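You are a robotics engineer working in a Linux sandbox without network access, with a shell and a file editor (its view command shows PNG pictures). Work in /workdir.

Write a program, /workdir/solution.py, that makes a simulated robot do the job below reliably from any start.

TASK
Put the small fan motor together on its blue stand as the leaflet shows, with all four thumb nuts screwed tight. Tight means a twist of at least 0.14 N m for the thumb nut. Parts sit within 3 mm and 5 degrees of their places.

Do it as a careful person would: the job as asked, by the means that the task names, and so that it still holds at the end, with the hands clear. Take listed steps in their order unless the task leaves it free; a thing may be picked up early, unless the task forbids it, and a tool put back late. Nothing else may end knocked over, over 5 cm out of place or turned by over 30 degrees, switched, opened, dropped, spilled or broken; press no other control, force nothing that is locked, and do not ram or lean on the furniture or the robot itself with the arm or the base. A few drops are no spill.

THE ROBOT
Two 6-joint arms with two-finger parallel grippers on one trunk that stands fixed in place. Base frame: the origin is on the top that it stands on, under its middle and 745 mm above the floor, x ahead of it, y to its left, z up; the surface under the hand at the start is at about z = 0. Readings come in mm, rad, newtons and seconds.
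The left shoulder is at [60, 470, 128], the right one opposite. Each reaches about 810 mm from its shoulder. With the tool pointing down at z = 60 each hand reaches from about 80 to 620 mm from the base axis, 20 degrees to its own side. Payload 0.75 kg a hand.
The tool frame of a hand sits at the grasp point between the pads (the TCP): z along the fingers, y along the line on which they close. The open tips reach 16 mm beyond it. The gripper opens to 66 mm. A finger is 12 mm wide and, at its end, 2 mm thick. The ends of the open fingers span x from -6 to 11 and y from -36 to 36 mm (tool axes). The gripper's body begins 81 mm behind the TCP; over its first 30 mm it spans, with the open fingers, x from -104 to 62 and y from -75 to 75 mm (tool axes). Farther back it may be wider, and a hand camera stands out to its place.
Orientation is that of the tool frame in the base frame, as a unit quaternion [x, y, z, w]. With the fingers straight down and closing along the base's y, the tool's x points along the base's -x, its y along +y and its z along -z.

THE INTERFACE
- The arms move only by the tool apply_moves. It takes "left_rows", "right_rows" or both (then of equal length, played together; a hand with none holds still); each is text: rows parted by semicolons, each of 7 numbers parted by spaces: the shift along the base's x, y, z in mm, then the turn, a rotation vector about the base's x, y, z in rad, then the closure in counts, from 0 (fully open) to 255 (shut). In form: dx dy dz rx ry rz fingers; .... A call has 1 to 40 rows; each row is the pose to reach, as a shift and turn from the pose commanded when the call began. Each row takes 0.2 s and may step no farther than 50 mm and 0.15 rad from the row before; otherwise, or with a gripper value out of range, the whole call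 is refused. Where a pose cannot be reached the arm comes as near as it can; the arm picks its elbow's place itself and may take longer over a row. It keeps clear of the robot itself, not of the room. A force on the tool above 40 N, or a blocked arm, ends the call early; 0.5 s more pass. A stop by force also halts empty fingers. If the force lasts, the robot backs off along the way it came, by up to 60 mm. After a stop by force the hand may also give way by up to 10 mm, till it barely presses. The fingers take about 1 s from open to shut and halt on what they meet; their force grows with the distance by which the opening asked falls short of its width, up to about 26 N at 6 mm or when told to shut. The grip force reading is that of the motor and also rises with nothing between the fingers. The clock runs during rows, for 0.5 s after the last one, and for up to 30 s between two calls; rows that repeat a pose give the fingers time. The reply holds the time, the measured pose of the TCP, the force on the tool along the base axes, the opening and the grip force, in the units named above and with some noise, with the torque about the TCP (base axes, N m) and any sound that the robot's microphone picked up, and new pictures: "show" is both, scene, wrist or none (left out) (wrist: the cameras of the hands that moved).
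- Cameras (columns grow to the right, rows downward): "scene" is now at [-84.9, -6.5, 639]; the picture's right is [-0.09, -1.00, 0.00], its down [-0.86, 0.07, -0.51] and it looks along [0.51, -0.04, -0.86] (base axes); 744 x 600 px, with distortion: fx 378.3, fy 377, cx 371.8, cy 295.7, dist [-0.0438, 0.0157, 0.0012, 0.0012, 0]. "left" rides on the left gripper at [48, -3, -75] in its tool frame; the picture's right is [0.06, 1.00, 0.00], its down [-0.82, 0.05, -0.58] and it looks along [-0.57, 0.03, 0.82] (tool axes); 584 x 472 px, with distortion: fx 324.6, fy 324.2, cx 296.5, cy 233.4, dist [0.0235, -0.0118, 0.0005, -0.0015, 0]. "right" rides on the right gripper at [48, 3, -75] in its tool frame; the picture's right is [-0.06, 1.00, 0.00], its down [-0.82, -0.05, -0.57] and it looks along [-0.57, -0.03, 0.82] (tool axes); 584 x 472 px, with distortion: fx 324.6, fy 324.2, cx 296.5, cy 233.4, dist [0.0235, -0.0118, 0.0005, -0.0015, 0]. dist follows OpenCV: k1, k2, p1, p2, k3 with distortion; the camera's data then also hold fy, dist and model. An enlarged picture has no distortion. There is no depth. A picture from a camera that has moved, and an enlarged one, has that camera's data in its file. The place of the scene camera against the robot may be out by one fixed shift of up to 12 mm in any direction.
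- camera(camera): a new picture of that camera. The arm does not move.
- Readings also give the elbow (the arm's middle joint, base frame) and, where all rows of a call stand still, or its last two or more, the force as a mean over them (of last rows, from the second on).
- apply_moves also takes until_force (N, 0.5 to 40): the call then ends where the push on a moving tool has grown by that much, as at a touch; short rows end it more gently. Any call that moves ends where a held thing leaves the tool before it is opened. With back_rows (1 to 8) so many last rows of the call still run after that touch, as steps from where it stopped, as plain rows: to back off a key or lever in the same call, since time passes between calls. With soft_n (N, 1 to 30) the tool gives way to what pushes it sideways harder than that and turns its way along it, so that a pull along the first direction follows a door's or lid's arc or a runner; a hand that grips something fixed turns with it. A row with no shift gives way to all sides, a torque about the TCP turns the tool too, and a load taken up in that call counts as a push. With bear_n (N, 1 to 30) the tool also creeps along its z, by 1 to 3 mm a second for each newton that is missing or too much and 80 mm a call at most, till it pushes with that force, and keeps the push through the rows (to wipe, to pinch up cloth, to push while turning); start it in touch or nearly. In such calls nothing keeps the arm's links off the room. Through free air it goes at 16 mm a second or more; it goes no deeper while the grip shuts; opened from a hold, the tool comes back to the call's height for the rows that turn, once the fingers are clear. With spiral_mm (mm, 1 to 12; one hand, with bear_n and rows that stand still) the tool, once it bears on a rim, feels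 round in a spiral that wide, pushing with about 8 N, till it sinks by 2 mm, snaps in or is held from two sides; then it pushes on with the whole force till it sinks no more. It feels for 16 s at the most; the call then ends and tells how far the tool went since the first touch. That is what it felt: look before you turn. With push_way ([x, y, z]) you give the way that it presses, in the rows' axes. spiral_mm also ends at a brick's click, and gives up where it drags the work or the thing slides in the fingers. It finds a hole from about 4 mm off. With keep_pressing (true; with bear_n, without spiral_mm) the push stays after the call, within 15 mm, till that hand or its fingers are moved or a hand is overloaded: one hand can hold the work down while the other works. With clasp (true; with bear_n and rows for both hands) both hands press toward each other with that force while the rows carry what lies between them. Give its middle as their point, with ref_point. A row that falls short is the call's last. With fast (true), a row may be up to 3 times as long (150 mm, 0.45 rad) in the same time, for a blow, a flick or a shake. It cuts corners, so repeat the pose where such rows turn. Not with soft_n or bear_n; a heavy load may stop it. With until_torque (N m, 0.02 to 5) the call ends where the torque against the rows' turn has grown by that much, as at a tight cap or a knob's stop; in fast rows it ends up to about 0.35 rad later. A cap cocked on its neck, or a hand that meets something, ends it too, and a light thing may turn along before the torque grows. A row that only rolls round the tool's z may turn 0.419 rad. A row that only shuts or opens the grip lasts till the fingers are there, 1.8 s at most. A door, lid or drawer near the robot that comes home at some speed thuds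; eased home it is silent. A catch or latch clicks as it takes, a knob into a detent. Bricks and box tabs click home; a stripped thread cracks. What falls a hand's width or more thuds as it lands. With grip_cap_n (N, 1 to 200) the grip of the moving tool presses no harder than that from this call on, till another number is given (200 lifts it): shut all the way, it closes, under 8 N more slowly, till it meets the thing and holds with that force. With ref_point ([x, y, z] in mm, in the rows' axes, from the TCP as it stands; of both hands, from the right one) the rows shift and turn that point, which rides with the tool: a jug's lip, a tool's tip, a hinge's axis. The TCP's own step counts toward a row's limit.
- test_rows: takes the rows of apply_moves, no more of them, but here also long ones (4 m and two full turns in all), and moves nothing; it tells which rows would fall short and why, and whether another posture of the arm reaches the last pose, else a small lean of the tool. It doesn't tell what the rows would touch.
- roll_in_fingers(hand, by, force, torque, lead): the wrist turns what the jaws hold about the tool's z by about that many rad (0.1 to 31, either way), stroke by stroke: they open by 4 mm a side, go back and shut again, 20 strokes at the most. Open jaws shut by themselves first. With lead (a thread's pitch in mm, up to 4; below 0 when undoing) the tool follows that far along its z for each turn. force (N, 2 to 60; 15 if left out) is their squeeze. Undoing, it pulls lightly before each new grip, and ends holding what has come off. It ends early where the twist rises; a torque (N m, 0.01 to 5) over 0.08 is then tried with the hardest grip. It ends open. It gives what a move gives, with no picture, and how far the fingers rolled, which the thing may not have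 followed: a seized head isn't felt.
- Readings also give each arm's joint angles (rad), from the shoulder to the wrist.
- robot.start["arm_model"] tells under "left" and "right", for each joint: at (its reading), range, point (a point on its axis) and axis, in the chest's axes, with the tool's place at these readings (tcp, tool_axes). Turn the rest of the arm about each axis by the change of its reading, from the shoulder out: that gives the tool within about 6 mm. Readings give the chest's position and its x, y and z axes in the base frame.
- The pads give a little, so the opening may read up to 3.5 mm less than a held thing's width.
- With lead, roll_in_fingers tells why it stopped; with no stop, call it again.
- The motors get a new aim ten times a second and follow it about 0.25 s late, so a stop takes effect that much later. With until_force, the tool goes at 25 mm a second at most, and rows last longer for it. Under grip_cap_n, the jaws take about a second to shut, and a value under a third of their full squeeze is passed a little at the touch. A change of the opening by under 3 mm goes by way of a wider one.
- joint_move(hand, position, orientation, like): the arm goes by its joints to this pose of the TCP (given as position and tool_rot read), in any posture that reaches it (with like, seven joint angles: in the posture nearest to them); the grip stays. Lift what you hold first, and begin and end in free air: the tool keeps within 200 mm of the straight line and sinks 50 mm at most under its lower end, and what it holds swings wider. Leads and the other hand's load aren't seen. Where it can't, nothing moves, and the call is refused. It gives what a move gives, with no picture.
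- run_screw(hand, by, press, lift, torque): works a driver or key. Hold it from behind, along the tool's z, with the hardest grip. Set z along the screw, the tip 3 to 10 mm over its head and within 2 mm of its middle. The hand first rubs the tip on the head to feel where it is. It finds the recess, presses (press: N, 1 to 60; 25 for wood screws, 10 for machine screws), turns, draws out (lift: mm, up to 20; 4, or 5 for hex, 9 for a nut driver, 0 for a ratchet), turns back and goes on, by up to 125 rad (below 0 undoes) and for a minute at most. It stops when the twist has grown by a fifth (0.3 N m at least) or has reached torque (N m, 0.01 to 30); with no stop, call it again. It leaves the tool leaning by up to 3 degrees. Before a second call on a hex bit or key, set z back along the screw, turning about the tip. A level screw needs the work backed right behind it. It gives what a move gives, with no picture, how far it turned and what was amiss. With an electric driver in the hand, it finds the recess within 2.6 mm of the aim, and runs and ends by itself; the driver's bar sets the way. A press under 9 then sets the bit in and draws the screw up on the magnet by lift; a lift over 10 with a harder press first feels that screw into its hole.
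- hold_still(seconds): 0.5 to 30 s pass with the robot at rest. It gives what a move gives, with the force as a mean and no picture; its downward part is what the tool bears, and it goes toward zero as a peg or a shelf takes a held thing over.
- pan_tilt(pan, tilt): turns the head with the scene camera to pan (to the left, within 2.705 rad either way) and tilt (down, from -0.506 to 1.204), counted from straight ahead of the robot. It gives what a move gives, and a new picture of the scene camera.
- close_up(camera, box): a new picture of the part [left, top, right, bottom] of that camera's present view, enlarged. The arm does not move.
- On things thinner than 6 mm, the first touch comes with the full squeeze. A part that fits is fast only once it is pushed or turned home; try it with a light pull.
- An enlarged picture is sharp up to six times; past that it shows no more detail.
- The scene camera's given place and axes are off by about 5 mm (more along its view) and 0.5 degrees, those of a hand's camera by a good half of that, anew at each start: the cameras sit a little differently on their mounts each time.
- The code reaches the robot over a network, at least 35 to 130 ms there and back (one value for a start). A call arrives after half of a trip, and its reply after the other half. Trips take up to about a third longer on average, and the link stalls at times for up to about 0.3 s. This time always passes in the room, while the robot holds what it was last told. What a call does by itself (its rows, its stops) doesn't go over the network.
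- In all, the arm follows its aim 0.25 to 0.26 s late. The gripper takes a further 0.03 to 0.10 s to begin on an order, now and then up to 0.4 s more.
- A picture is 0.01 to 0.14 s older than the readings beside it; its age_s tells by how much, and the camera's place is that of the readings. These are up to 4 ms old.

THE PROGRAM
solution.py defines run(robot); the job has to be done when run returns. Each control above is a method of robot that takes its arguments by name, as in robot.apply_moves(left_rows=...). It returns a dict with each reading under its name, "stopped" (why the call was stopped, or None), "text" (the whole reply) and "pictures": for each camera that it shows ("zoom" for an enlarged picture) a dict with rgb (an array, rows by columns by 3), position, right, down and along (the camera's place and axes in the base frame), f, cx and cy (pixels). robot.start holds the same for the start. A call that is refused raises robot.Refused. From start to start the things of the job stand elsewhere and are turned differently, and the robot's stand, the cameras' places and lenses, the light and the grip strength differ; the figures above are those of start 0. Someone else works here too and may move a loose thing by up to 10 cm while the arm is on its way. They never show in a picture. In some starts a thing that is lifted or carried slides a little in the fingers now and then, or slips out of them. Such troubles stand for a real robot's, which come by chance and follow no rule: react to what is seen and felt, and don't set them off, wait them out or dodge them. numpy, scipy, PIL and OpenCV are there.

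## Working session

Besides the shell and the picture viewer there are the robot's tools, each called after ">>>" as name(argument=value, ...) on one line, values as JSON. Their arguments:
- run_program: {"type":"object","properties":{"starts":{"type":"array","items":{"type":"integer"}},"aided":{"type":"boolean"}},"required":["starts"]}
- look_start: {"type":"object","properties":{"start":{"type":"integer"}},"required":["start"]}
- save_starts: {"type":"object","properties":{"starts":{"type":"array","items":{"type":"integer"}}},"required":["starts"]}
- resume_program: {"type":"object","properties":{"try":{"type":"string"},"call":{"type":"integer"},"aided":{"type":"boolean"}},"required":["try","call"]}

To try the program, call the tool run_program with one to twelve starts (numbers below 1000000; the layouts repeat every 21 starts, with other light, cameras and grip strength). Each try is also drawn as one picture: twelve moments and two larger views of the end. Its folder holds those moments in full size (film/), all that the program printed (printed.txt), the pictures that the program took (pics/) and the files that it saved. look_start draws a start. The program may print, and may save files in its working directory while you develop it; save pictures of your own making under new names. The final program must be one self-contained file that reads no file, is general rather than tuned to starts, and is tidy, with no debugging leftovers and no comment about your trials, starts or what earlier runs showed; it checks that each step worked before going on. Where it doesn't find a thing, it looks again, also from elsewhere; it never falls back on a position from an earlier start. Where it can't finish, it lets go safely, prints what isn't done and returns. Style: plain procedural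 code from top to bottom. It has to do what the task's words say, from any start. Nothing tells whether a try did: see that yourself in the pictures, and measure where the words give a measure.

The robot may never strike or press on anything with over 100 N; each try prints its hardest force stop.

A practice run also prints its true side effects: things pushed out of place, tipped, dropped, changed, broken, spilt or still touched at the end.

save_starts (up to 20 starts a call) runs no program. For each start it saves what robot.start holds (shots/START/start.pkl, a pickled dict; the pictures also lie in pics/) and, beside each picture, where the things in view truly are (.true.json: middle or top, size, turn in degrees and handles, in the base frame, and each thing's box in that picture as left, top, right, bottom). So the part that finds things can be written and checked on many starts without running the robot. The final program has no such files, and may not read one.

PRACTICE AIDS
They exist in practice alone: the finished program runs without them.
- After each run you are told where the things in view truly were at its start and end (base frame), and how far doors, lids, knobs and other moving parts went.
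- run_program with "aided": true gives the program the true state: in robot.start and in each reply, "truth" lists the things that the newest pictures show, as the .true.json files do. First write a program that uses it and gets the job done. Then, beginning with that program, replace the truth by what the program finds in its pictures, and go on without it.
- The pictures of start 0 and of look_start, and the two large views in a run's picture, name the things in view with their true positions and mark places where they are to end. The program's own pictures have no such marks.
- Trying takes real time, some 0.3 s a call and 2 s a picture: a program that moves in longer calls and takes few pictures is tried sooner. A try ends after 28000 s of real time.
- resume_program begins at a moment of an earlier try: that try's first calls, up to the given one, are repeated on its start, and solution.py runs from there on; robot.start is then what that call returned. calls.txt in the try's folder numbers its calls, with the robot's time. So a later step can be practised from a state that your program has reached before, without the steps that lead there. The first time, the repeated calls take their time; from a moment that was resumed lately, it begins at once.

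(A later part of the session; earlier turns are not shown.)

View /workdir/view/a.jpg

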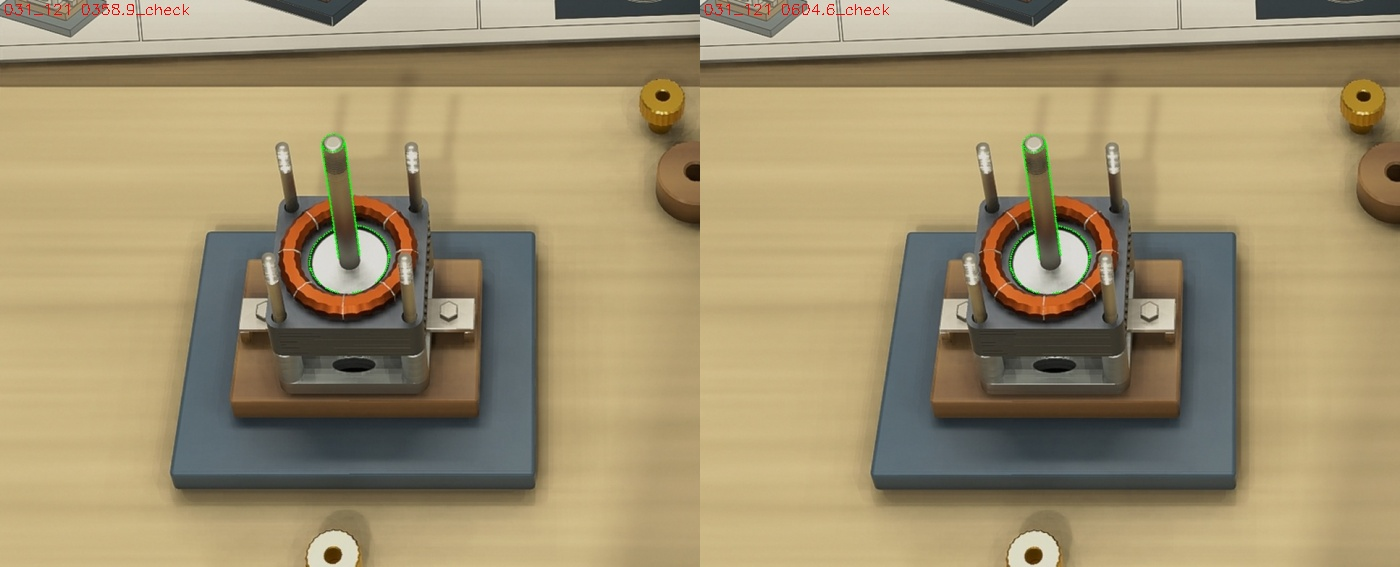

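```bash
cd /workdir && cat src/b_shapes.py src/h_room.py; cat dev/sub.py; cat dev/perch_test.py
```

```text
# ---------------------------------------------------------------- shapes
# A shape has creases (point, tangent, two face normals, bevel, weight), round uprights whose
# outline depends on the view (x, y, radius, foot, top, side) and convex solids (planes).

SIDES = 12
AROUND = np.array([[np.cos(a), np.sin(a), 0] for a in np.arange(SIDES) * 2 * np.pi / SIDES])


def creases(P, T, N1, N2, bevel, weight):
    columns = [np.broadcast_to(v, P.shape) for v in (P, T, N1, N2)]
    return np.column_stack(columns + [np.full(len(P), bevel), np.full(len(P), weight)])


def block(hx, hy, corner, z0, z1, x=0.0, y=0.0, bevel=0.3, step=2.0, rims=(1, 1), sides=True):
    """An upright prism on a rectangle with rounded corners; rims are the weights of foot and top."""
    P, N, uprights = [], [], []
    signs = [(1, 1), (-1, 1), (-1, -1), (1, -1)]
    centres = [np.array([x + sx * (hx - corner), y + sy * (hy - corner), 0]) for sx, sy in signs]
    for k in range(4):
        count = int(corner * np.pi / 2 / step + 0.55)
        for a in (k + (np.arange(count) + 0.5) / max(count, 1)) * np.pi / 2:
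            N.append([np.cos(a), np.sin(a), 0])
            P.append(centres[k])
        side = centres[(k + 1) % 4] - centres[k]
        count = int(norm(side) / step + 0.55)
        for share in (np.arange(count) + 0.5) / max(count, 1):
            N.append([np.cos((k + 1) * np.pi / 2), np.sin((k + 1) * np.pi / 2), 0])
            P.append(centres[k] + share * side)
        if sides and hx > corner:
            uprights.append([*centres[k][:2], corner, z0 + bevel, z1 - bevel, *signs[k], step])
    if sides and hx <= corner:
        uprights.append([x, y, corner, z0 + bevel, z1 - bevel, 0, 0, step])
    N = np.array(N)
    P = np.array(P) + (corner - bevel) * N
    edges = [creases(P + (z - up * bevel) * EZ, np.cross(EZ, N), N, up * EZ, bevel, weight)
             for z, up, weight in ((z0, -1, rims[0]), (z1, 1, rims[1])) if weight]
    reach = np.abs(AROUND[:, :2]) @ [hx - corner, hy - corner] + 0.966 * corner + AROUND[:, :2] @ [x, y]
    planes = np.vstack([np.column_stack([AROUND, reach]), [[0, 0, 1, z1], [0, 0, -1, -z0]]])
    planes[:, 3] -= 0.15 + 0.4 * bevel
    return {"creases": edges, "uprights": uprights, "solids": [planes]}


def rod(r, z0, z1, x=0.0, y=0.0, **options):
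    return block(r, r, r, z0, z1, x, y, **options)


def hole(r, z, x=0.0, y=0.0, ry=None, up=1, step=1.0, weight=1.0):
    """The rim of a round or oval opening in a level face."""
    ry = ry or r
    count = 4 * int((r + ry) * np.pi / 4 / step + 0.55)
    a = (np.arange(count) + 0.5) * 2 * np.pi / count
    P = np.column_stack([x + r * np.cos(a), y + ry * np.sin(a), z + 0 * a])
    T = unit(np.column_stack([-r * np.sin(a), ry * np.cos(a), 0 * a]))
    return {"creases": [creases(P, T, up * EZ, up * EZ, 0.0, weight)], "uprights": [], "solids": []}


def tube(r, height, bore, outer, inner):
    """A tube with chamfers of the given sizes on its outer and inner rims."""
    a = np.arange(0, 2 * np.pi, 2 * np.pi / int(7 * r + 0.55))
    out = np.column_stack([np.cos(a), np.sin(a), 0 * a])
    edges = []
    for up, z in ((EZ, height), (-EZ, 0)):
        for radius, depth, n1, n2 in ((r, outer, out, out + up), (r - outer, 0, out + up, up),
                                      (bore + inner, 0, up, up - out), (bore, inner, up - out, -out)):
            edges.append(creases(radius * out + z * EZ - depth * up, np.cross(EZ, out), unit(n1), unit(n2), 0.0, 1.0))
    shape = rod(r, outer, height - outer, bevel=0.0, step=0.7, rims=(0, 0))
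    return {**shape, "creases": edges, "solids": rod(r, inner, height - inner, bevel=0.0)["solids"]}


def join(*shapes):
    return {key: [item for shape in shapes for item in shape[key]] for key in ("creases", "uprights", "solids")}


def placed_solids(shape, T):
    return [np.column_stack([s[:, :3] @ T[:3, :3].T, s[:, 3] + s[:, :3] @ T[:3, :3].T @ T[:3, 3]])
            for s in shape["solids"]]


def moved(shape, step):
    x, y, z = step
    return {"creases": [c + np.r_[step, np.zeros(11)] for c in shape["creases"]],
            "uprights": [np.add(u, [x, y, 0, z, z, 0, 0, 0]) for u in shape["uprights"]],
            "solids": placed_solids(shape, frame(step))}


def hidden(P, eye, solids):
    """Which of the points have a solid between them and the eye."""
    out = np.zeros(len(P), bool)
    for s in solids:
        room = s[:, 3:] - s[:, :3] @ P.T
        rate = room - (s[:, 3] - s[:, :3] @ eye)[:, None]
        t = room / np.where(np.abs(rate) < 1e-9, 1e-9, rate)
        out |= np.where(rate < -1e-9, t, 0).max(0).clip(0) < np.where(rate >= -1e-9, t, 1).min(0).clip(max=1)
    return out


def outline(shape, eye):
    """Points, tangents and weights of a shape's edges as seen from the eye, all in its own axes."""
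    c = np.vstack(shape["creases"])
    P, T, N1, N2, bevel, weight = c[:, :3], c[:, 3:6], c[:, 6:9], c[:, 9:12], c[:, 12], c[:, 13]
    sight = unit(eye - P)
    a, b = (N1 * sight).sum(1), (N2 * sight).sum(1)
    both = (a > 0) & (b > 0)
    out = unit(np.where(both[:, None], N1 + N2, N1 * np.abs(b)[:, None] + N2 * np.abs(a)[:, None]))
    faint = (bevel > 0.15) | (np.abs((N1 * N2).sum(1) - 0.7) < 0.2)
    points, tangents = [P + bevel[:, None] * out], [T]
    weights = [weight * (np.maximum(a, b) > 0.12) * np.where(both & faint, 0.3, 1.0)]
    for x, y, r, z0, z1, sx, sy, step in shape["uprights"]:
        towards = np.arctan2(eye[1] - y, eye[0] - x)
        spread = np.arccos(min(1.0, r / (np.hypot(eye[0] - x, eye[1] - y) + 1e-9)))
        count = int((z1 - z0) / step + 1.05)
        z = z0 + (np.arange(count) + 0.5) * (z1 - z0) / count
        for angle in (towards - spread, towards + spread):
            nx, ny = np.cos(angle), np.sin(angle)
            points.append(np.column_stack([x + r * nx + 0 * z, y + r * ny + 0 * z, z]))
            tangents.append(np.tile(EZ, (count, 1)))
            weights.append(np.full(count, float(spread > 0.5 and nx * sx >= 0 and ny * sy >= 0)))
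    return np.vstack(points), np.vstack(tangents), np.concatenate(weights)


# ---------------------------------------------------------------- what is in the way
# Obstacles are points. A finger is a convex solid, given for a shut hand, and the hand's body is boxes.

FINGER = np.array([[-1, 0, 0.367, 7.5], [1, 0, 0.327, 13.8], [0, -1, -0.102, -1.7], [0, 1, 0.454, 8.8], [0, 0, 1, 16.4],
                   [1, 0, -0.27, 42.5], [-1, 0, -0.17, 34.6], [0, 1, 0, 27], [0, 0, -1, 81]])
FINGER /= np.linalg.norm(FINGER[:, :3], axis=1, keepdims=True)
BODY = np.array([[(-17, -77, -103), (22, 77, -78)], [(-40, -36, -140), (31, 36, -88)], [(22, -12, -97), (62, 12, -73)],
                 [(-110, -24, -143), (-40, 24, -98)], [(-40, -40, -235), (40, 40, -140)]], float)
BODY_CORNERS = np.array([corner for box in BODY for corner in itertools.product(*box.T)])


def dots(shape):
    """Points on a shape's edges and sides, a few mm apart."""
    P = np.vstack([c[:, :3] for c in shape["creases"]]
                  + [[x, y, z] + r * AROUND for x, y, r, z0, z1, *_ in shape["uprights"] for z in np.r_[z0:z1:4.0]])
    P = P[np.argsort(-np.abs(P[:, 2] - P[:, 2].mean()))]
    return P[np.unique(np.round(P / 3.5), axis=0, return_index=True)[1]]


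DOTS = {kind: dots(shape) for kind, shape in {**SHAPES, "stand": STAND}.items()}
OWN_DOTS = np.vstack([[0, 0, z] + (50 if z < 30 else 32) * AROUND for z in range(10, 620, 18)]
                     + [[*at[:2], z] + r * AROUND for at in SHOULDER.values()
                        for z, r in ((20, 105), (60, 75), (100, 75), (140, 75), (170, 40))])
# What a part can lie on at the motor: what has to be fitted for it, half its length and width, and its height.
LEDGES = ((None, 54.7, 69.7, 15.8), (None, 31.7, 47.8, 30.2), (None, 29, 29, 38), ("stator", 27, 27, 83),
          ("bell", 29, 29, 96), ("cover", 40, 40, 110))


def levelled(T):
    return frame((*T[:2, 3], BOARD_TOP), rot(heading(T) * EZ))


def floor_at(cell, points, margin=0.0):
    """The height of the table, the board or the motor's ledge at points, each taken larger by a margin."""
    x, y, _ = np.abs(carry(inv(cell["board"]), points)).T - margin
    floor, fitted = BOARD_TOP * ((x < 135) & (y < 310)), [None] + [step["kind"] for step in cell["fitted"]]
    x, y, _ = np.abs(carry(inv(cell["stand"]), points)).T - margin
    for kind, length, width, height in LEDGES:
        floor[(kind in fitted) & (x < length) & (y < width) & (points[:, 2] > height - 16)] = BOARD_TOP + height
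    return floor


def home(cell, step, z=None, turn=0.0):
    """The pose of a step's part on the motor, at its seat or with its foot at another height."""
    return cell["stand"] @ frame((*step["at"], step["seat"] if z is None else z), rot(turn * EZ))


def motor_dots(cell):
    return np.vstack([carry(cell["stand"], DOTS["stand"])] + [carry(home(cell, step), DOTS[step["kind"]]) for step in cell["fitted"]])


def obstacles(cell, but=None):
    return np.vstack([OWN_DOTS, cell["leaflet"], cell["heaps"], motor_dots(cell)]
                     + [carry(thing["pose"], DOTS[thing["kind"]]) for thing in cell["loose"] if thing is not but])


def tip_corners(width):
    return np.array([(x, y, TIP[2]) for x in (-1.5, 8.4) for y in (-width / 2, width / 2)])


def clearance(cell, hand, T, q, width, points, load=None):
    """The least room between the points or the floor and the arm's lower parts, with a load (kind, grip)."""
    wrist = carry(T, -HAND_LENGTH * EZ)
    elbow = SHOULDER[hand] + UPPER_ARM * rot(SIDE[hand] * q[0] * EZ) @ rot((q[1] + CROOK) * EY)[:, 2]
    high = points[points[:, 2] > min(wrist[2], elbow[2]) - 70] - wrist
    along = unit(elbow - wrist)
    gaps = [np.linalg.norm(high - (high @ along).clip(0, FOREARM)[:, None] * along, axis=1).min(initial=99) - 40]
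    corners = carry(T, BODY_CORNERS)
    gaps.append((corners[:, 2] - floor_at(cell, corners, 8)).min() - 2)
    local = carry(inv(T), points)
    near = local[(np.abs(local - [-24, 0, -110]) < [116, 117, 157]).all(1)]
    gaps += [np.maximum(low - near, near - high).max(1).min(initial=99) - 3 for low, high in BODY]
    near[:, 1] = np.abs(near[:, 1]) - width / 2
    gaps.append((near @ FINGER[:, :3].T - FINGER[:, 3]).max(1).min(initial=99))
    if load:
        part, local = PARTS[load[0]], carry(inv(load[1]), local)
        beside = np.hypot(local[:, 0], local[:, 1]) - part["radius"]
        gaps.append(np.maximum(beside, np.abs(local[:, 2] - part["height"] / 2) - part["height"] / 2).min())
        gaps.append(carry(T @ load[1], DOTS[load[0]])[:, 2].min() - BOARD_TOP)
    return min(gaps)


def load_of(cell, hand):
    return cell[hand]["holds"] and (cell[hand]["holds"], cell[hand]["grip"])


def eased(hand, path):
    """The same path in rows that begin and end slowly."""
    gone = np.cumsum([0] + [row_share(hand, a, b) + 1e-6 for a, b in zip(path, path[1:])])
    u = np.linspace(0, 1, int(1.65 * gone[-1]) + 3)[1:]
    u = gone[-1] * (u - 0.55 * np.sin(2 * np.pi * u) / (2 * np.pi))
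    return list(np.transpose([np.interp(u, gone, angles) for angles in np.transpose(path)])) if gone[-1] > 0.02 else []


def travel(cell, hand, B, width=None):
    """Rises as far as is needed to pass over what is in the way, swings across and sinks to a pose."""
    arm, points, ways = cell[hand], obstacles(cell), []
    if arm["aim unsure"]:
        if not arm["parked"]:
            glide(cell, hand, shifted(tool_pose(cell, hand), max(15, 200 - tool_pose(cell, hand)[2, 3]) * EZ), 12)
        jump(cell, hand, np.clip(read_angles(cell, hand), LOWEST, HIGHEST))
    A, widest = tool_pose(cell, hand), max(opening(cell, hand), width or 0)
    for z in np.arange(min(A[2, 3], B[2, 3], 340), 341, 20):
        A1, B1 = (shifted(T, max(0, z - T[2, 3]) * EZ) for T in (A, B))
        up, down = straight(cell, hand, A, A1, 25), straight(cell, hand, B, B1, 25)[::-1]
        across = np.linspace(up[-1], down[0], int(np.abs(up[-1] - down[0]) @ [20, 15, 12, 7, 7, 4]) + 2)
        poses = [corrected(hand, q, arm["errors"]) for q in across]
        room = min(min(clearance(cell, hand, T, q, widest, points, load_of(cell, hand)), carry(T, TIP)[2] - BOARD_TOP)
                   for T, q in zip(poses, across))
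        ways.append((min(room, 20) - z / 100, room, up, across, down))
        if room > 20:
            break
    _, room, *legs = max(ways, key=lambda way: way[0])
    log(cell, "travel", hand, "to", B[:3, 3], "room %.0f" % room, "z %.0f" % z)  # DEV
    if room < 0:
        raise RuntimeError("the %s arm finds no free way" % hand)
    arm["parked"], arm["bias"] = False, 0.3 * arm["bias"]
    follow(cell, hand, [q for leg in legs for q in eased(hand, leg)] + [legs[2][-1]], width)


def parking_pose(hand):
    return frame((250, -430 * SIDE[hand], 300), pointing(0, 0))


def park(cell, hand):
    if "heaps" not in cell:
        jump(cell, hand, angles_for(cell, hand, parking_pose(hand)))
    elif not cell[hand]["parked"]:
        travel(cell, hand, parking_pose(hand))
    cell[hand]["parked"] = True


def sub(p,*pairs):
    s=open(p).read()
    for a,b in zip(pairs[::2],pairs[1::2]):
        assert s.count(a)==1,(p,a,s.count(a))
        s=s.replace(a,b)
    open(p,'w').write(s)
exec(open('dev/lib.py').read())
def first(s,name,t): return [f for f in sorted(glob.glob('runs/035_start%d/d/*_%s.pkl'%(s,name))) if float(os.path.basename(f)[:6])>=t][0]
ims=[]
for s,name,t,kind in [(0,'stray',280,'rotor'),(0,'inspect',290,'rotor'),(14,'stray',430,'rotor'),(14,'inspect',450,'rotor'),(4,'stray',985,'cover'),(2,'stray',980,'cover'),(6,'inspect',470,'bell'),(4,'inspect',480,'bell'),(4,'inspect',540,'bell'),(4,'stray',465,'bell'),(4,'inspect',560,'bell'),(10,'inspect',450,'rotor')]:
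    try: f=first(s,name,t)
    except IndexError: continue
    v,T0=loadview(f);cell=pickle.load(open(first(s,'cell',t-30),'rb'));t0=time.time()
    T,a=recognise_perched(cell,kind,v);t1=time.time()-t0;U,b=recognise(cell,kind,v,carry(T0,middle_of(kind)),18)
    print(f,'perched %.2f'%a,carry(inv(cell['stand'])@T,middle_of(kind)),'%.0f'%(lean(T)/DEG),'%.1fs'%t1,'| rec %.2f'%b,'%.0f'%(lean(U)/DEG))
    ims.append(cv2.resize(overlay(v,SHAPES[kind],T if a>b else U),(400,325),interpolation=cv2.INTER_AREA))
ims+=[0*ims[0]]*(-len(ims)%4)
cv2.imwrite('view/a.jpg',np.vstack([np.hstack(ims[i:i+4]) for i in range(0,len(ims),4)]))
```

```bash
cd /workdir && cat src/e_kin.py src/f_arm.py src/g_look.py
```

```text
# ---------------------------------------------------------------- the arms' geometry

SIDE = {"left": -1, "right": 1}
OTHER = {"left": "right", "right": "left"}
SHOULDER = {"left": np.array([60.0, 470, 128]), "right": np.array([60.0, -470, 128])}
UPPER_ARM, CROOK, FOREARM, HAND_LENGTH = 305.85, 0.19595, 300.0, 199.75
LOWEST = np.array([-2.9, -1.6, 0.36, -2.6, 0.3, -2.95])
HIGHEST = np.array([2.9, 1.17, 2.95, 2.6, 2.14, 2.95])


def forward(hand, q):
    """The tool's pose at six joint angles, and its shift and turn for a turn of each joint."""
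    s = SIDE[hand]
    links = ((s * EZ, 0 * EZ), (EY, UPPER_ARM * np.array([np.sin(CROOK), 0, np.cos(CROOK)])), (EY, FOREARM * EZ),
             (s * EZ, 0 * EZ), (EY, HAND_LENGTH * EZ), (s * EZ, 0 * EZ))
    p, R, points, axes = SHOULDER[hand], np.eye(3), [], []
    for (axis, link), angle in zip(links, q):
        points.append(p)
        axes.append(R @ axis)
        R = R @ rot(axis * angle)
        p = p + R @ link
    return frame(p, R), np.hstack([np.cross(axes, p - np.array(points)), axes]).T


def backward(hand, T):
    """Joint angles for a pose of the tool, with the elbow up; the arm is stretched if it is too far."""
    s = SIDE[hand]
    wrist = T[:3, 3] - HAND_LENGTH * T[:3, 2] - SHOULDER[hand]
    reach = norm(wrist)
    bearing, slope = np.arctan2(wrist[1], wrist[0]), np.arctan2(np.hypot(*wrist[:2]), wrist[2])
    a = np.arccos(np.clip((UPPER_ARM ** 2 + reach ** 2 - FOREARM ** 2) / (2 * UPPER_ARM * reach), -1, 1))
    b = np.arccos(np.clip((FOREARM ** 2 + reach ** 2 - UPPER_ARM ** 2) / (2 * FOREARM * reach), -1, 1))
    M = (rot(bearing * EZ) @ rot((slope + b) * EY)).T @ T[:3, :3]
    return np.array([s * bearing, slope - a - CROOK, a + b + CROOK, s * np.arctan2(M[1, 2], M[0, 2]),
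                     np.arccos(np.clip(M[2, 2], -1, 1)), s * np.arctan2(M[2, 1], -M[2, 0])])


# ---------------------------------------------------------------- moving an arm
# "cell" holds the robot, its latest readings and all that is known of the arms and the things.
# An arm's errors are six joint offsets, a shift of its base, and a shift and turn of its camera.

FRICTION = np.array([2.5, 0, 0, 3, 3, 3]) * 1e-3
ERROR_SIZES = np.array([0.02] * 3 + [0.04] * 3 + [8.0] * 3 + [0.4] * 3 + [0.003] * 3)
FULL_OPENING = 66.0


def ask(cell, control, **arguments):
    reply = getattr(cell["robot"], control)(**arguments)
    cell["reading"].update(reply)
    return reply


def attempt(cell, action, *arguments):
    """Tells whether an action went through without a setback."""
    try:
        action(cell, *arguments)
        return True
    except (RuntimeError, ValueError, cv2.error, cell["robot"].Refused) as setback:
        log(cell, "TROUBLE", setback, where_raised())  # DEV
        print("Setback:", setback)
        return False


def read_pose(cell, hand):
    reading = cell["reading"]
    return frame(reading[hand + "_position"], Rotation.from_quat(reading[hand + "_tool_rot"]).as_matrix())


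def read_angles(cell, hand):
    """The joints' coarse readings, refined by the reading of the tool's pose."""
    q = np.delete(cell["reading"][hand + "_joint angles"], 2)
    (T, J), read = forward(hand, q), read_pose(cell, hand)
    noise = np.diag([100.0] * 3 + [1.5] * 3) ** 2
    return q + J.T @ np.linalg.solve(J @ J.T + noise, np.r_[(read - T)[:3, 3], rotvec(read @ inv(T))])


def opening(cell, hand):
    return cell["reading"][hand + "_gripper_width"]


def corrected(hand, q, errors):
    return shifted(forward(hand, q + errors[:6])[0], errors[6:9])


def tool_pose(cell, hand):
    """Where the tool truly is."""
    return corrected(hand, read_angles(cell, hand), cell[hand]["errors"])


def angles_for(cell, hand, T):
    """What the joints read when the tool truly is at the pose."""
    errors = cell[hand]["errors"]
    return backward(hand, shifted(T, -errors[6:9])) - errors[:6]


def sag(hand, q):
    """How far beyond its place each joint is to be aimed so that it bears the arm's weight."""
    T, J = forward(hand, q)
    lever = J[2] + np.cross(J[3:].T, -90 * T[:3, 2])[:, 2]
    lever[1:3] -= 126 * np.sin(q[1] + q[2]) + np.array([382 * np.sin(q[1] + CROOK), 0])
    return lever * np.array([0, 2.1, 2.0, 9, 6, 0]) * 1e-5


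def friction(cell, hand, q):
    """How far each moving joint trails its aim. That of shoulder and elbow grows with their load."""
    return FRICTION + cell[hand]["drag"] * (np.abs(sag(hand, q)) + 0.004) * [0, 1, 1, 0, 0, 0]


def resting_aim(cell, hand, q):
    return q + sag(hand, q) + cell[hand]["bias"]


def jump(cell, hand, q):
    """Goes by the joints to a posture in free air, after which the arm's aim is known exactly."""
    q = q + sag(hand, q)
    aim = forward(hand, q)[0]
    reply = ask(cell, "joint_move", hand=hand, position=aim[:3, 3].tolist(), like=np.insert(q, 2, 0).tolist(),
                orientation=Rotation.from_matrix(aim[:3, :3]).as_quat().tolist())
    cell[hand]["aim"], cell[hand]["aim unsure"] = q, False
    heed_stop(cell, hand, reply)


def heed_stop(cell, hand, reply):
    if reply["stopped"]:
        for each in SIDE:
            cell[each]["aim unsure"] = True
        cell[hand]["aim"] = read_angles(cell, hand)
        raise RuntimeError(reply["stopped"])
    if " short" in reply["text"]:
        log(cell, "SOUND", [l for l in reply["text"].split("\n") if " short" in l])  # DEV
        cell[hand]["aim unsure"] = True


def row_share(hand, a, b):
    """The step between two aims as a share of the longest that a row may take."""
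    if np.abs(a - b)[:5].max() < 1e-9:
        return abs(a[5] - b[5]) / 0.41
    A, B = forward(hand, a)[0], forward(hand, b)[0]
    return max(norm((B - A)[:3, 3]) / 46, norm(rotvec(B @ inv(A))) / 0.14)


def rows_for(cell, hand, aims):
    start, counts = forward(hand, cell[hand]["aim"])[0], round(255 * (1 - cell[hand]["width"] / FULL_OPENING))
    return {hand + "_rows": "; ".join("%.3f %.3f %.3f %.6f %.6f %.6f %d" % (*(T - start)[:3, 3], *rotvec(T @ inv(start)), counts)
                                      for T in (forward(hand, q)[0] for q in aims))}


def play(cell, hand, aims, width=None):
    """Takes the arm through a list of joint aims, a row or more for each, with the fingers at an opening."""
    arm = cell[hand]
    arm["width"] = arm["width"] if width is None else min(width, FULL_OPENING)
    for _ in range(2):
        aims = [q for a, b in zip([arm["aim"], *aims], aims) for q in np.linspace(a, b, int(row_share(hand, a, b)) + 2)[1:]]
    for first in range(0, len(aims), 40):
        reply = ask(cell, "apply_moves", **rows_for(cell, hand, aims[first:first + 40]))
        arm["aim"] = aims[first:first + 40][-1]
        heed_stop(cell, hand, reply)


def keeps_clear(cell, hand, T):
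    """Asks the robot whether the arm stays clear of itself, with some mm to spare, at a pose near its shoulder."""
    inward = (SHOULDER[hand] - T[:3, 3]) * [1, 1, 0]
    if norm(inward) > 260:
        return True
    aims = np.linspace(cell[hand]["aim"], angles_for(cell, hand, shifted(T, 6 * unit(inward))), 5)[1:]
    return not cell["robot"].test_rows(**rows_for(cell, hand, aims)).get(hand + " hand would fall short")


def set_fingers(cell, hand, width, rows=2):
    play(cell, hand, [cell[hand]["aim"]] * rows, width)


def ease(cell, hand):
    """Takes the load off an arm that presses on something. A stop does that too."""
    with contextlib.suppress(RuntimeError):
        play(cell, hand, [resting_aim(cell, hand, read_angles(cell, hand))] * 2)


def reach(cell, hand, T):
    """Angles for a pose, and by how much the tool has to lean outwards to get its tips there with a bent elbow."""
    tip = carry(T, TIP)
    axis = unit(np.cross(tip - SHOULDER[hand], EZ))
    for slant in np.r_[0:0.12:0.005, 0.12:1.2:0.02]:
        q = angles_for(cell, hand, turned(T, slant * axis, tip) if slant else T)
        if q[2] > np.interp(slant, (0.07, 0.15), (0.7, 0.42)) and q[4] < HIGHEST[4]:
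            break
    return q, slant


def straight(cell, hand, A, B, step):
    """Angles that take the tool in a line from one pose to another, both included."""
    count = int(max(norm((B - A)[:3, 3]) / step, norm(rotvec(B @ inv(A))) / min(0.12, step / 200))) + 2
    path = np.unwrap([reach(cell, hand, between(A, B, share))[0] for share in np.linspace(0, 1, count)], axis=0)
    return list(path.clip(-3.1, 3.1))


def follow(cell, hand, path, width=None):
    """Takes the soft joints along a path of angles, aiming ahead against their weight and friction."""
    before = read_angles(cell, hand)
    lead, aims = cell[hand]["aim"] - resting_aim(cell, hand, before), []
    for q in path:
        most = friction(cell, hand, q)
        lead = np.clip(np.clip(lead, -most, most) + 5 * (q - before), -most, most)
        aims.append(resting_aim(cell, hand, q) + lead)
        before = q
    play(cell, hand, aims, width)


def glide(cell, hand, T, step):
    """Moves the tool in a straight line to a pose, by so many mm a row."""
    follow(cell, hand, straight(cell, hand, tool_pose(cell, hand), T, step)[1:])


def shaken(aim, size, count=10):
    """Aims that swing about one aim by less and less, which frees the joints from their friction."""
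    return [aim + size * (-1) ** k * (1 - k / count) for k in range(count + 1)]


def relax(cell, hand, q):
    """Brings all joints to rest at a posture in free air, and notes how far they hang from their aims."""
    play(cell, hand, shaken(resting_aim(cell, hand, q), np.array([14, 28, -28, 24, 24, 24]) * 1e-3))
    cell[hand]["bias"] = (cell[hand]["bias"] + 0.6 * (q - read_angles(cell, hand))).clip(-0.016, 0.016)


# ---------------------------------------------------------------- fine moves
# The last millimetres are gone by the shoulder alone, on its arc, while friction locks the other
# joints. "held" is the frame that is to arrive, given in the tool's axes.

def on_arc(cell, hand, q, held, z):
    """Turns the shoulder of a posture till the held frame is at a height. Gives angles, pose and rates."""
    q, errors = q.copy(), cell[hand]["errors"]
    for _ in range(4):
        T, J = forward(hand, q + errors[:6])
        J[:3] += np.cross(J[3:].T, T[:3, :3] @ held[:3, 3]).T
        T = shifted(T, errors[6:9]) @ held
        q[1] += (z - T[2, 3]) / J[2, 1]
    return q, T, J


def height_of(cell, hand, held):
    return (tool_pose(cell, hand) @ held)[2, 3]


def stroke(cell, hand, held, z, free=False):
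    """Moves or presses the held frame to a height. In free air this also measures the shoulder's friction."""
    arm, now = cell[hand], read_angles(cell, hand)
    q = on_arc(cell, hand, now, held, z)[0]
    trail = np.sign(q[1] - now[1]) * friction(cell, hand, q)[1]
    aim = arm["aim"].copy()
    aim[1] = resting_aim(cell, hand, q)[1] + trail
    play(cell, hand, [*np.linspace(arm["aim"], aim, 5)[1:], aim, aim])
    if free:
        arm["drag"] = np.clip(arm["drag"] * np.clip(1 + 0.4 * (q[1] - read_angles(cell, hand)[1]) / trail, 0.6, 1.3), 0.2, 1.6)
    return height_of(cell, hand, held) - z


def poise(cell, hand, held, goal, above, calm):
    """Comes to rest with the held frame so many mm above its goal, on the shoulder's arc."""
    q = on_arc(cell, hand, reach(cell, hand, goal @ inv(held))[0], held, goal[2, 3] + above + 9)[0]
    glide(cell, hand, corrected(hand, q, cell[hand]["errors"]), 7)
    if calm:
        relax(cell, hand, q)
    short = stroke(cell, hand, held, goal[2, 3] + above, height_of(cell, hand, held) > goal[2, 3] + above + 3)
    log(cell, "poise short %.1f drag %.2f" % (short, cell[hand]["drag"]), "bias", cell[hand]["bias"] * 1e3, "q", q)  # DEV


def steady(cell, hand, held, goal, within, fold):
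    """Sets the wrist so that the shoulder's arc takes the held frame to its goal, in heading too if fold."""
    arm, joints = cell[hand], [1, 3, 4, 5]
    weights = np.array([10, 10, 10, 60, 60, 100 if fold else 5])
    for tries in range(10):
        q = read_angles(cell, hand)
        _, T, J = on_arc(cell, hand, q, held, goal[2, 3])
        off = np.r_[(goal - T)[:3, 3], rotvec(goal @ inv(T))]
        if norm(off[:3]) > 20:
            raise RuntimeError("the %s arm doesn't get to its place" % hand)
        change = np.zeros(6)
        change[joints] = np.linalg.lstsq(J[:, joints] * weights[:, None], off * weights, rcond=None)[0]
        slack = 1 + 0.08 * tries
        wrong = np.abs(change) * [0, 0, 0, *np.linalg.norm(J[:2, 3:5], axis=0), 30 if fold else 5] > 0.7 * within * slack
        if tries == 9 or not wrong.any() or (norm(off[:2]) < within * slack and (not fold or abs(off[5]) < within * slack / 40)):
            log(cell, "steady", tries, off[:2], off[3:] / DEG)  # DEV
            return
        q = q + wrong * change.clip(-0.08, 0.08)
        play(cell, hand, shaken(np.where(wrong, resting_aim(cell, hand, q), arm["aim"]), wrong * 0.02))
        arm["bias"][3:] = (arm["bias"] + 0.4 * wrong * (q - read_angles(cell, hand)))[3:].clip(-0.01, 0.01)


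# ---------------------------------------------------------------- looking through a hand's camera

COARSE = (14, 10, 8, 5, 3, 2, 1.5)


def new_arm(cell, hand):
    """What is known of an arm at first. The camera's true seat follows from where it sees the fingers."""
    view = make_view(cell["robot"].start["pictures"][hand])
    view["pose"] = seat = inv(read_pose(cell, hand)) @ view["given"]
    shape = {**fingers(opening(cell, hand)), "solids": []}
    T, agreement = max((fit(shape, slide(shape, frame(seat[:3, 2] * depth), view, 8)[0], [view],
                            belief(frame(), 4, 0.006), COARSE) for depth in (-5, 0, 5)), key=lambda found: found[1])
    return {"seat": inv(T) @ seat if agreement > 0.6 else seat, "lens": {key: view[key] for key in ("f", "c", "rgb")},
            "errors": np.zeros(15), "sightings": [], "bias": np.zeros(6), "drag": 0.8, "width": FULL_OPENING,
            "aim": read_angles(cell, hand), "aim unsure": True, "parked": False, "holds": None, "grip": frame(), "drift": frame()}


def camera_seat(arm, errors):
    return arm["seat"] @ frame(errors[9:12], rot(errors[12:]))


def enlarged(cell, camera, lens, point, radius):
    """An enlarged view of what lies within a radius of a point."""
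    height, width = lens["rgb"].shape[:2]
    half = np.clip(lens["f"] * radius / norm(point - lens["pose"][:3, 3]), height / 12, height / 2 - 1)
    half = half * np.array([width / height, 1])
    middle = np.clip(project(lens, point), half, [width, height] - half)
    reply = ask(cell, "close_up", camera=camera, box=np.r_[middle - half, middle + half].tolist())
    return make_view(reply["pictures"]["zoom"], lens["pose"])


def look(cell, hand, point, radius):
    arm, T = cell[hand], tool_pose(cell, hand)
    view = enlarged(cell, hand, {**arm["lens"], "pose": T @ camera_seat(arm, arm["errors"])}, point, radius)
    view["screens"] = placed_solids(fingers(opening(cell, hand)), T)
    view["tool"], view["angles"] = T, read_angles(cell, hand)
    return view


def learn_errors(cell, hand):
    """Finds the arm's errors that best explain where its camera has seen the stand."""
    arm, middle = cell[hand], 70 * EZ

    def misses(scaled):
        errors, out = scaled * ERROR_SIZES, []
        for q, seen in arm["sightings"][:6] + arm["sightings"][6:][-12:]:
            off = inv(cell["stand"]) @ corrected(hand, q, errors) @ camera_seat(arm, errors) @ seen
            miss = np.r_[(carry(off, middle) - middle) / 0.3, rotvec(off) / 0.002]
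            out.append(miss / (1 + miss @ miss / 25) ** 0.25)
        return np.concatenate(out + [scaled])

    arm["errors"] = least_squares(misses, arm["errors"] / ERROR_SIZES, method="lm", ftol=1e-4).x * ERROR_SIZES


def sight_stand(cell, hand, doubt):
    """Looks at the stand, which is expected within so many mm, and improves the arm's model with it."""
    S = cell["stand"]
    view = look(cell, hand, carry(S, 50 * EZ), 90)
    rolls = (-0.05, 0, 0.05) if doubt > 10 else (0,)
    guesses = [slide(STAND, turned(S, view["pose"][:3, 2] * roll, S[:3, 3]), view, doubt, 4)[0] for roll in rolls]
    T, agreement = max((fit(STAND, guess, [view], belief(S, 20, 0.2), COARSE) for guess in guesses),
                       key=lambda found: found[1])
    log(cell, "stand", hand, round(agreement, 2), carry(T, 70 * EZ) - carry(S, 70 * EZ), rotvec(T @ inv(S)) / DEG)  # DEV
    if agreement > 0.5:
        cell[hand]["sightings"].append((view["angles"], inv(view["pose"]) @ T))
        learn_errors(cell, hand)
    return agreement > 0.5


def pointing(bearing, tilt):
    """The tool's axes with the fingers closing level and leaning out towards a bearing."""
    return rot(bearing * EZ) @ rot((np.pi - tilt) * EY)


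def bearing_of(hand, point):
    return float(np.arctan2(*(point - SHOULDER[hand])[1::-1]))
```

```bash
cd /workdir && cat src/i_plan.py; cat build.py
```

```text
# ---------------------------------------------------------------- choosing hands and grips
# A grasp is the tool's pose in a part's axes; a grip is the part's pose in the tool's axes.

TURNS = np.arange(24) * 15 * DEG
TILTS = (0, 10, 20, 28, 35, 41, 50, 58, -20, -40)
OVERTURNED_TILTS = (90, -90, 140, -130)
FULL_ROLL = 2.8
RELAY_COST = 30.0


def pose_cost(cell, hand, T, width, points, slant=0.0, margin=0.0, graze=0.0):
    """How awkward and tight a pose is; infinite where it can't be had with the slant and graze that are allowed."""
    wrist = carry(T, -HAND_LENGTH * EZ) - SHOULDER[hand]
    if norm(wrist) > 615 + 220 * slant or norm(wrist[:2]) < 135:
        return np.inf
    q, needed = reach(cell, hand, T)
    if needed > slant or (q < LOWEST).any() or (q > HIGHEST).any():
        return np.inf
    room = clearance(cell, hand, T, q, width, points) - margin
    if room < 0.5 - graze:
        return np.inf
    return (60 / (np.clip(room, 0.5, 15) + 1) - 3.75 + 60 * max(0, 0.5 - room) + 10 * needed / DEG + 12 * max(0, 1 - q[2])
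            + 60 * max(0, 0.55 - q[4]) + 3 * q[3] ** 2 + 0.4 * q[5] ** 2)


def plain_grasp(kind, tilt, turn=0.0):
    R = pointing(turn, tilt * DEG)
    across = -R @ [1.0 if kind == "nut" else TIP[0], 0, 12]
    return frame((*across[:2], PARTS[kind]["tips"] + (across[2] + 4 if abs(tilt) > 60 else -(tip_corners(0) @ R[2]).min())), R)


def rough_grasp(thing, tilt, turn):
    """A grasp that heeds only where a leaning thing lies, and not how."""
    kind, T = thing["kind"], thing["pose"]
    tips, foot = PARTS[kind]["tips"], carry(T, DOTS[kind])[:, 2].min()
    x, y, z = carry(T, (tips + 4) * EZ)
    return inv(T) @ frame((x, y, max(foot + 1.5, z - min(8, 0.7 * PARTS[kind]["radius"])) - tips)) @ plain_grasp(kind, tilt, turn)


def release_height(step):
    """The spacer's seat lies inside the winding, so it is let go just above and slides home."""
    return step["seat"] + {"spacer": 6.0, "nut": 5.7}.get(step["kind"], 0.0)


def sits_too_deep(cell, step, grasp):
    """Tells whether the finger tips would land on the motor before the part is down."""
    tips = carry(home(cell, step, release_height(step)) @ grasp, tip_corners(0))
    return (floor_at(cell, tips) - tips[:, 2]).max() > min(5, step["mouths"][-1] - step["seat"] - 3.3)


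def place_cost(cell, hand, step, grasp, turn, points):
    kind, cost = step["kind"], 0.0
    if kind == "nut":
        T = home(cell, step, release_height(step), turn) @ grasp
        if abs(reach(cell, hand, T)[0][5] + SIDE[hand] * (FULL_ROLL - 0.1)) > 0.2:
            return np.inf
        return pose_cost(cell, hand, T, 19, points[points[:, 2] < STUD_TOP], 9 * DEG)
    for z, spread in ((release_height(step) + 2, 6), (step["mouths"][0] + 5, 1)):
        T = home(cell, step, z, turn) @ grasp
        if cost < np.inf:
            above = points[points[:, 2] > carry(T, tip_corners(0))[:, 2].min()]
            cost += pose_cost(cell, hand, T, PARTS[kind]["shut"] + spread, above, DEG)
    return cost


def pick_cost(cell, hand, thing, grasp, width, points):
    """The cost of taking a thing with a grasp from an opening, and that grasp, raised as the floor demands."""
    part, T = PARTS[thing["kind"]], thing["pose"] @ grasp
    if T[2, 2] > -0.55:
        return np.inf, grasp
    tips = carry(T, np.vstack([tip_corners(width), tip_corners(part["shut"])]))
    rise = max(0.0, (floor_at(cell, tips, 1.5) + 0.7 - tips[:, 2]).max())
    T = shifted(T, rise * EZ)
    cost = rise ** 2 + pose_cost(cell, hand, T, width, points, graze=2.5) if rise < 6 else np.inf
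    if cost < np.inf:
        cost += pose_cost(cell, hand, shifted(T, 35 * EZ), width, points, 6 * DEG, graze=2.5) / 10
    return cost, inv(thing["pose"]) @ T


def grip_turns(kind):
    return range(0, 24, 6 if kind in ("stator", "bell") else 1)


def place_options(cell, steps):
    """For each hand and tilt, the cost of placing at each turn of the hand about the part."""
    points = obstacles(cell, but=next((thing for thing in cell["loose"] if thing.get("on motor")), None))
    kind, options = steps[0]["kind"], {}
    for hand, tilt in itertools.product(SIDE, [t for t in TILTS if 0 <= t <= {"nut": 0, "rotor": 58}.get(kind, 50)]):
        costs = np.full(24, np.inf)
        for k in grip_turns(kind):
            costs[k] = min(place_cost(cell, hand, step, plain_grasp(kind, tilt), TURNS[k], points) for step in steps)
        options[hand, tilt] = costs + 1.2 * max(0, tilt - 35)
    return options


def plan_pick(cell, things, options, relay=True):
    """The best way to take one of the things: straight to the motor, or else to a free spot first."""
    kind, plans = things[0]["kind"], []
    part, fold = PARTS[kind], 6 if PARTS[kind]["fold"] else 1
    roundabout = min(costs.min() for costs in options.values()) + RELAY_COST if relay else np.inf
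    widths = {part["open"], min(part["open"], part["shut"] + 9)}
    for thing, hand, tilt, k, width in itertools.product(things, SIDE, TILTS + OVERTURNED_TILTS, grip_turns(kind), widths):
        direct = options[hand, tilt][k % fold::fold].min() if (hand, tilt) in options else np.inf
        cost = 0.2 * abs(tilt - part["tilt"]) + 6 * (width < part["open"]) + 2 * cell[hand]["parked"]
        plan = {"thing": thing, "hand": hand, "width": width}
        plan.update(tilt=tilt, turn=TURNS[k])  # DEV
        indirect = roundabout + RELAY_COST * (abs(tilt) > 54)
        plans.append({**plan, "grasp": plain_grasp(kind, tilt, TURNS[k]), "cost": cost + min(direct, indirect),
                      "way": "direct" if direct <= indirect else "relay"})
        if 14 < lean(thing["pose"]) / DEG < (60 if part["fold"] else 120):
            grasp = rough_grasp(thing, tilt, TURNS[k] + heading(thing["pose"] if part["fold"] else cell["stand"]))
            plans.append({**plan, "grasp": grasp, "cost": cost + roundabout + RELAY_COST * (2 + abs(grasp[2, 1])), "way": "rough"})
    best, points = {"cost": np.inf}, {id(thing): obstacles(cell, thing) for thing in things}
    for plan in sorted(plans, key=lambda plan: plan["cost"]):
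        if plan["cost"] >= best["cost"]:
            break
        thing = plan["thing"]
        cost, grasp = pick_cost(cell, plan["hand"], thing, plan["grasp"], plan["width"], points[id(thing)])
        T = thing["pose"] @ grasp
        cost += plan["cost"] + sum(12 for U in cell["failed grips"] if norm((T - U)[:3, 3]) < 12 and norm(rotvec(T @ inv(U))) < 0.3)
        if cost < best["cost"] and keeps_clear(cell, plan["hand"], T):
            best = {**plan, "cost": cost, "grasp": grasp}
    return best


def plan_place(cell, hand, steps):
    """The step and the turn at which the part in the hand is best put on, if there is one."""
    points, grasp = obstacles(cell), inv(cell[hand]["grip"])
    turns = TURNS[::6] if PARTS[steps[0]["kind"]]["fold"] else TURNS
    cost, step, turn = min(((place_cost(cell, hand, step, grasp, turn, points), step, turn) for step in steps for turn in turns),
                           key=lambda option: option[0])
    log(cell, "place", hand, step["at"], round(turn / DEG), "cost %.1f" % cost)  # DEV
    return (step, turn) if cost < np.inf and not sits_too_deep(cell, step, grasp) else None


def free_spots(cell, hand, taker, points):
    """Level spots with room for the held part, which its hand and the next one can reach; the best first."""
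    radius, chosen = PARTS[cell[hand]["holds"]]["radius"], []
    spots = np.array(list(itertools.product(np.r_[130:500:12.0], np.r_[-330:400:12.0], [0.0])))
    spots = spots[floor_at(cell, spots, radius + 20) == floor_at(cell, spots, -radius - 12)]
    spots[:, 2] = floor_at(cell, spots)
    room = cKDTree(points[:, :2]).query(spots[:, :2])[0] - radius
    tall = cKDTree(points[points[:, 2] > 70, :2]).query(spots[:, :2])[0]
    merit = room.clip(max=50) + tall.clip(max=130) / 3 - np.linalg.norm(spots - tool_pose(cell, hand)[:3, 3], axis=1) / 50
    for each in (hand, taker):
        merit -= (np.abs(np.linalg.norm((spots - SHOULDER[each])[:, :2], axis=1) - 410) - 110).clip(0) / 2
    merit[room < 15] = -np.inf
    while len(chosen) < 10 and merit.max() > -np.inf:
        chosen.append(spots[np.argmax(merit)])
        merit[np.linalg.norm(spots - chosen[-1], axis=1) < 45] = -np.inf
    return chosen


def plan_relay(cell, hand, steps):
    """Where to stand the held part so that it can be taken again better; on its side, if the hand can't right it."""
    kind, grasp, points = cell[hand]["holds"], inv(cell[hand]["grip"]), obstacles(cell)
    options, best = place_options(cell, steps), (np.inf, frame())
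    taker = min(options, key=lambda option: options[option].min() + 4 * (option[0] != hand))
    tilt, rest, grasps = np.arctan2(-grasp[2, 0], -grasp[2, 2]) / DEG, frame(), [grasp]
    if not -44 < tilt < (45 if kind == "rotor" else 54):
        R = rot(np.sign(tilt) * np.pi / 2 * EY) @ rot(np.arctan2(grasp[0, 1], grasp[1, 1]) * EZ)
        rest = frame(-(DOTS[kind] @ R[2]).min() * EZ, R)
        grasps.append(turned(grasp, (tilt - np.clip(tilt, -40, 50)) * DEG * grasp[:3, 1], carry(grasp, PADS)))
    for spot in free_spots(cell, hand, taker[0], points):
        cost, pose = min(((sum(pose_cost(cell, hand, pose @ each, opening(cell, hand) + 10, points) for each in grasps), pose)
                          for pose in (frame(spot, rot(turn * EZ)) @ rest for turn in TURNS)), key=lambda choice: choice[0])
        if cost < best[0] and len(grasps) == 1:
            onward = plan_pick(cell, [{"kind": kind, "pose": pose}], options, relay=False)["cost"]
            cost += onward - options[taker].min() if onward < np.inf else 200
        best = min(best, (cost, pose), key=lambda choice: choice[0])
        if best[0] < 15:
            break
    log(cell, "relay", hand, "->", taker, "at", best[1][:3, 3], "tilt %.0f cost %.1f" % (tilt, best[0]))  # DEV
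    if best[0] == np.inf:
        raise RuntimeError("there is no free spot for the %s" % kind)
    return best[1]


def watch(cell, hand, point, turn=0.0, distance=190.0, tilt=10):
    """Takes the empty hand to where its camera sees a point from above, turned so far from the arm's line."""
    points, seat, choices = obstacles(cell), cell[hand]["seat"][:3, 3], []
    for farther, aside, steep in itertools.product((0, 40, 90), (0, -0.5, 0.5, -1, 1), (-10, 0, 10, 20, 30, 40)):
        R = pointing(bearing_of(hand, point) + turn + aside, steep * DEG)
        T = frame(point - R @ (seat + (distance + farther) * rot(-22 * DEG * EY)[:, 2]), R)
        choices.append((farther / 8 + 8 * abs(aside) + abs(steep - tilt) / 4, T))
    best = (np.inf, None)
    for cost, T in sorted(choices, key=lambda choice: choice[0]):
        if cost < best[0]:
            best = min(best, (cost + pose_cost(cell, hand, T, FULL_OPENING, points, margin=18), T), key=lambda choice: choice[0])
    if best[1] is None:
        raise RuntimeError("the %s hand can't get a view of %s" % (hand, np.round(point)))
    park(cell, OTHER[hand])
    travel(cell, hand, best[1], FULL_OPENING)


import sys,glob,re
# python3 build.py [extra dev file] ; "final" strips DEV lines
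s=''.join(open(f).read() for f in sorted(glob.glob('/workdir/src/[a-y]_*.py')))
for a in sys.argv[1:]:
    if a=='final': s=''.join(l for l in s.splitlines(True) if '# DEV' not in l)
    elif '=' in a: s+='\n'+a+'\n'
    else: s+='\n'+open(a).read()
open('/workdir/solution.py','w').write(s.rstrip()+'\n')
compile(s,'solution.py','exec')
```

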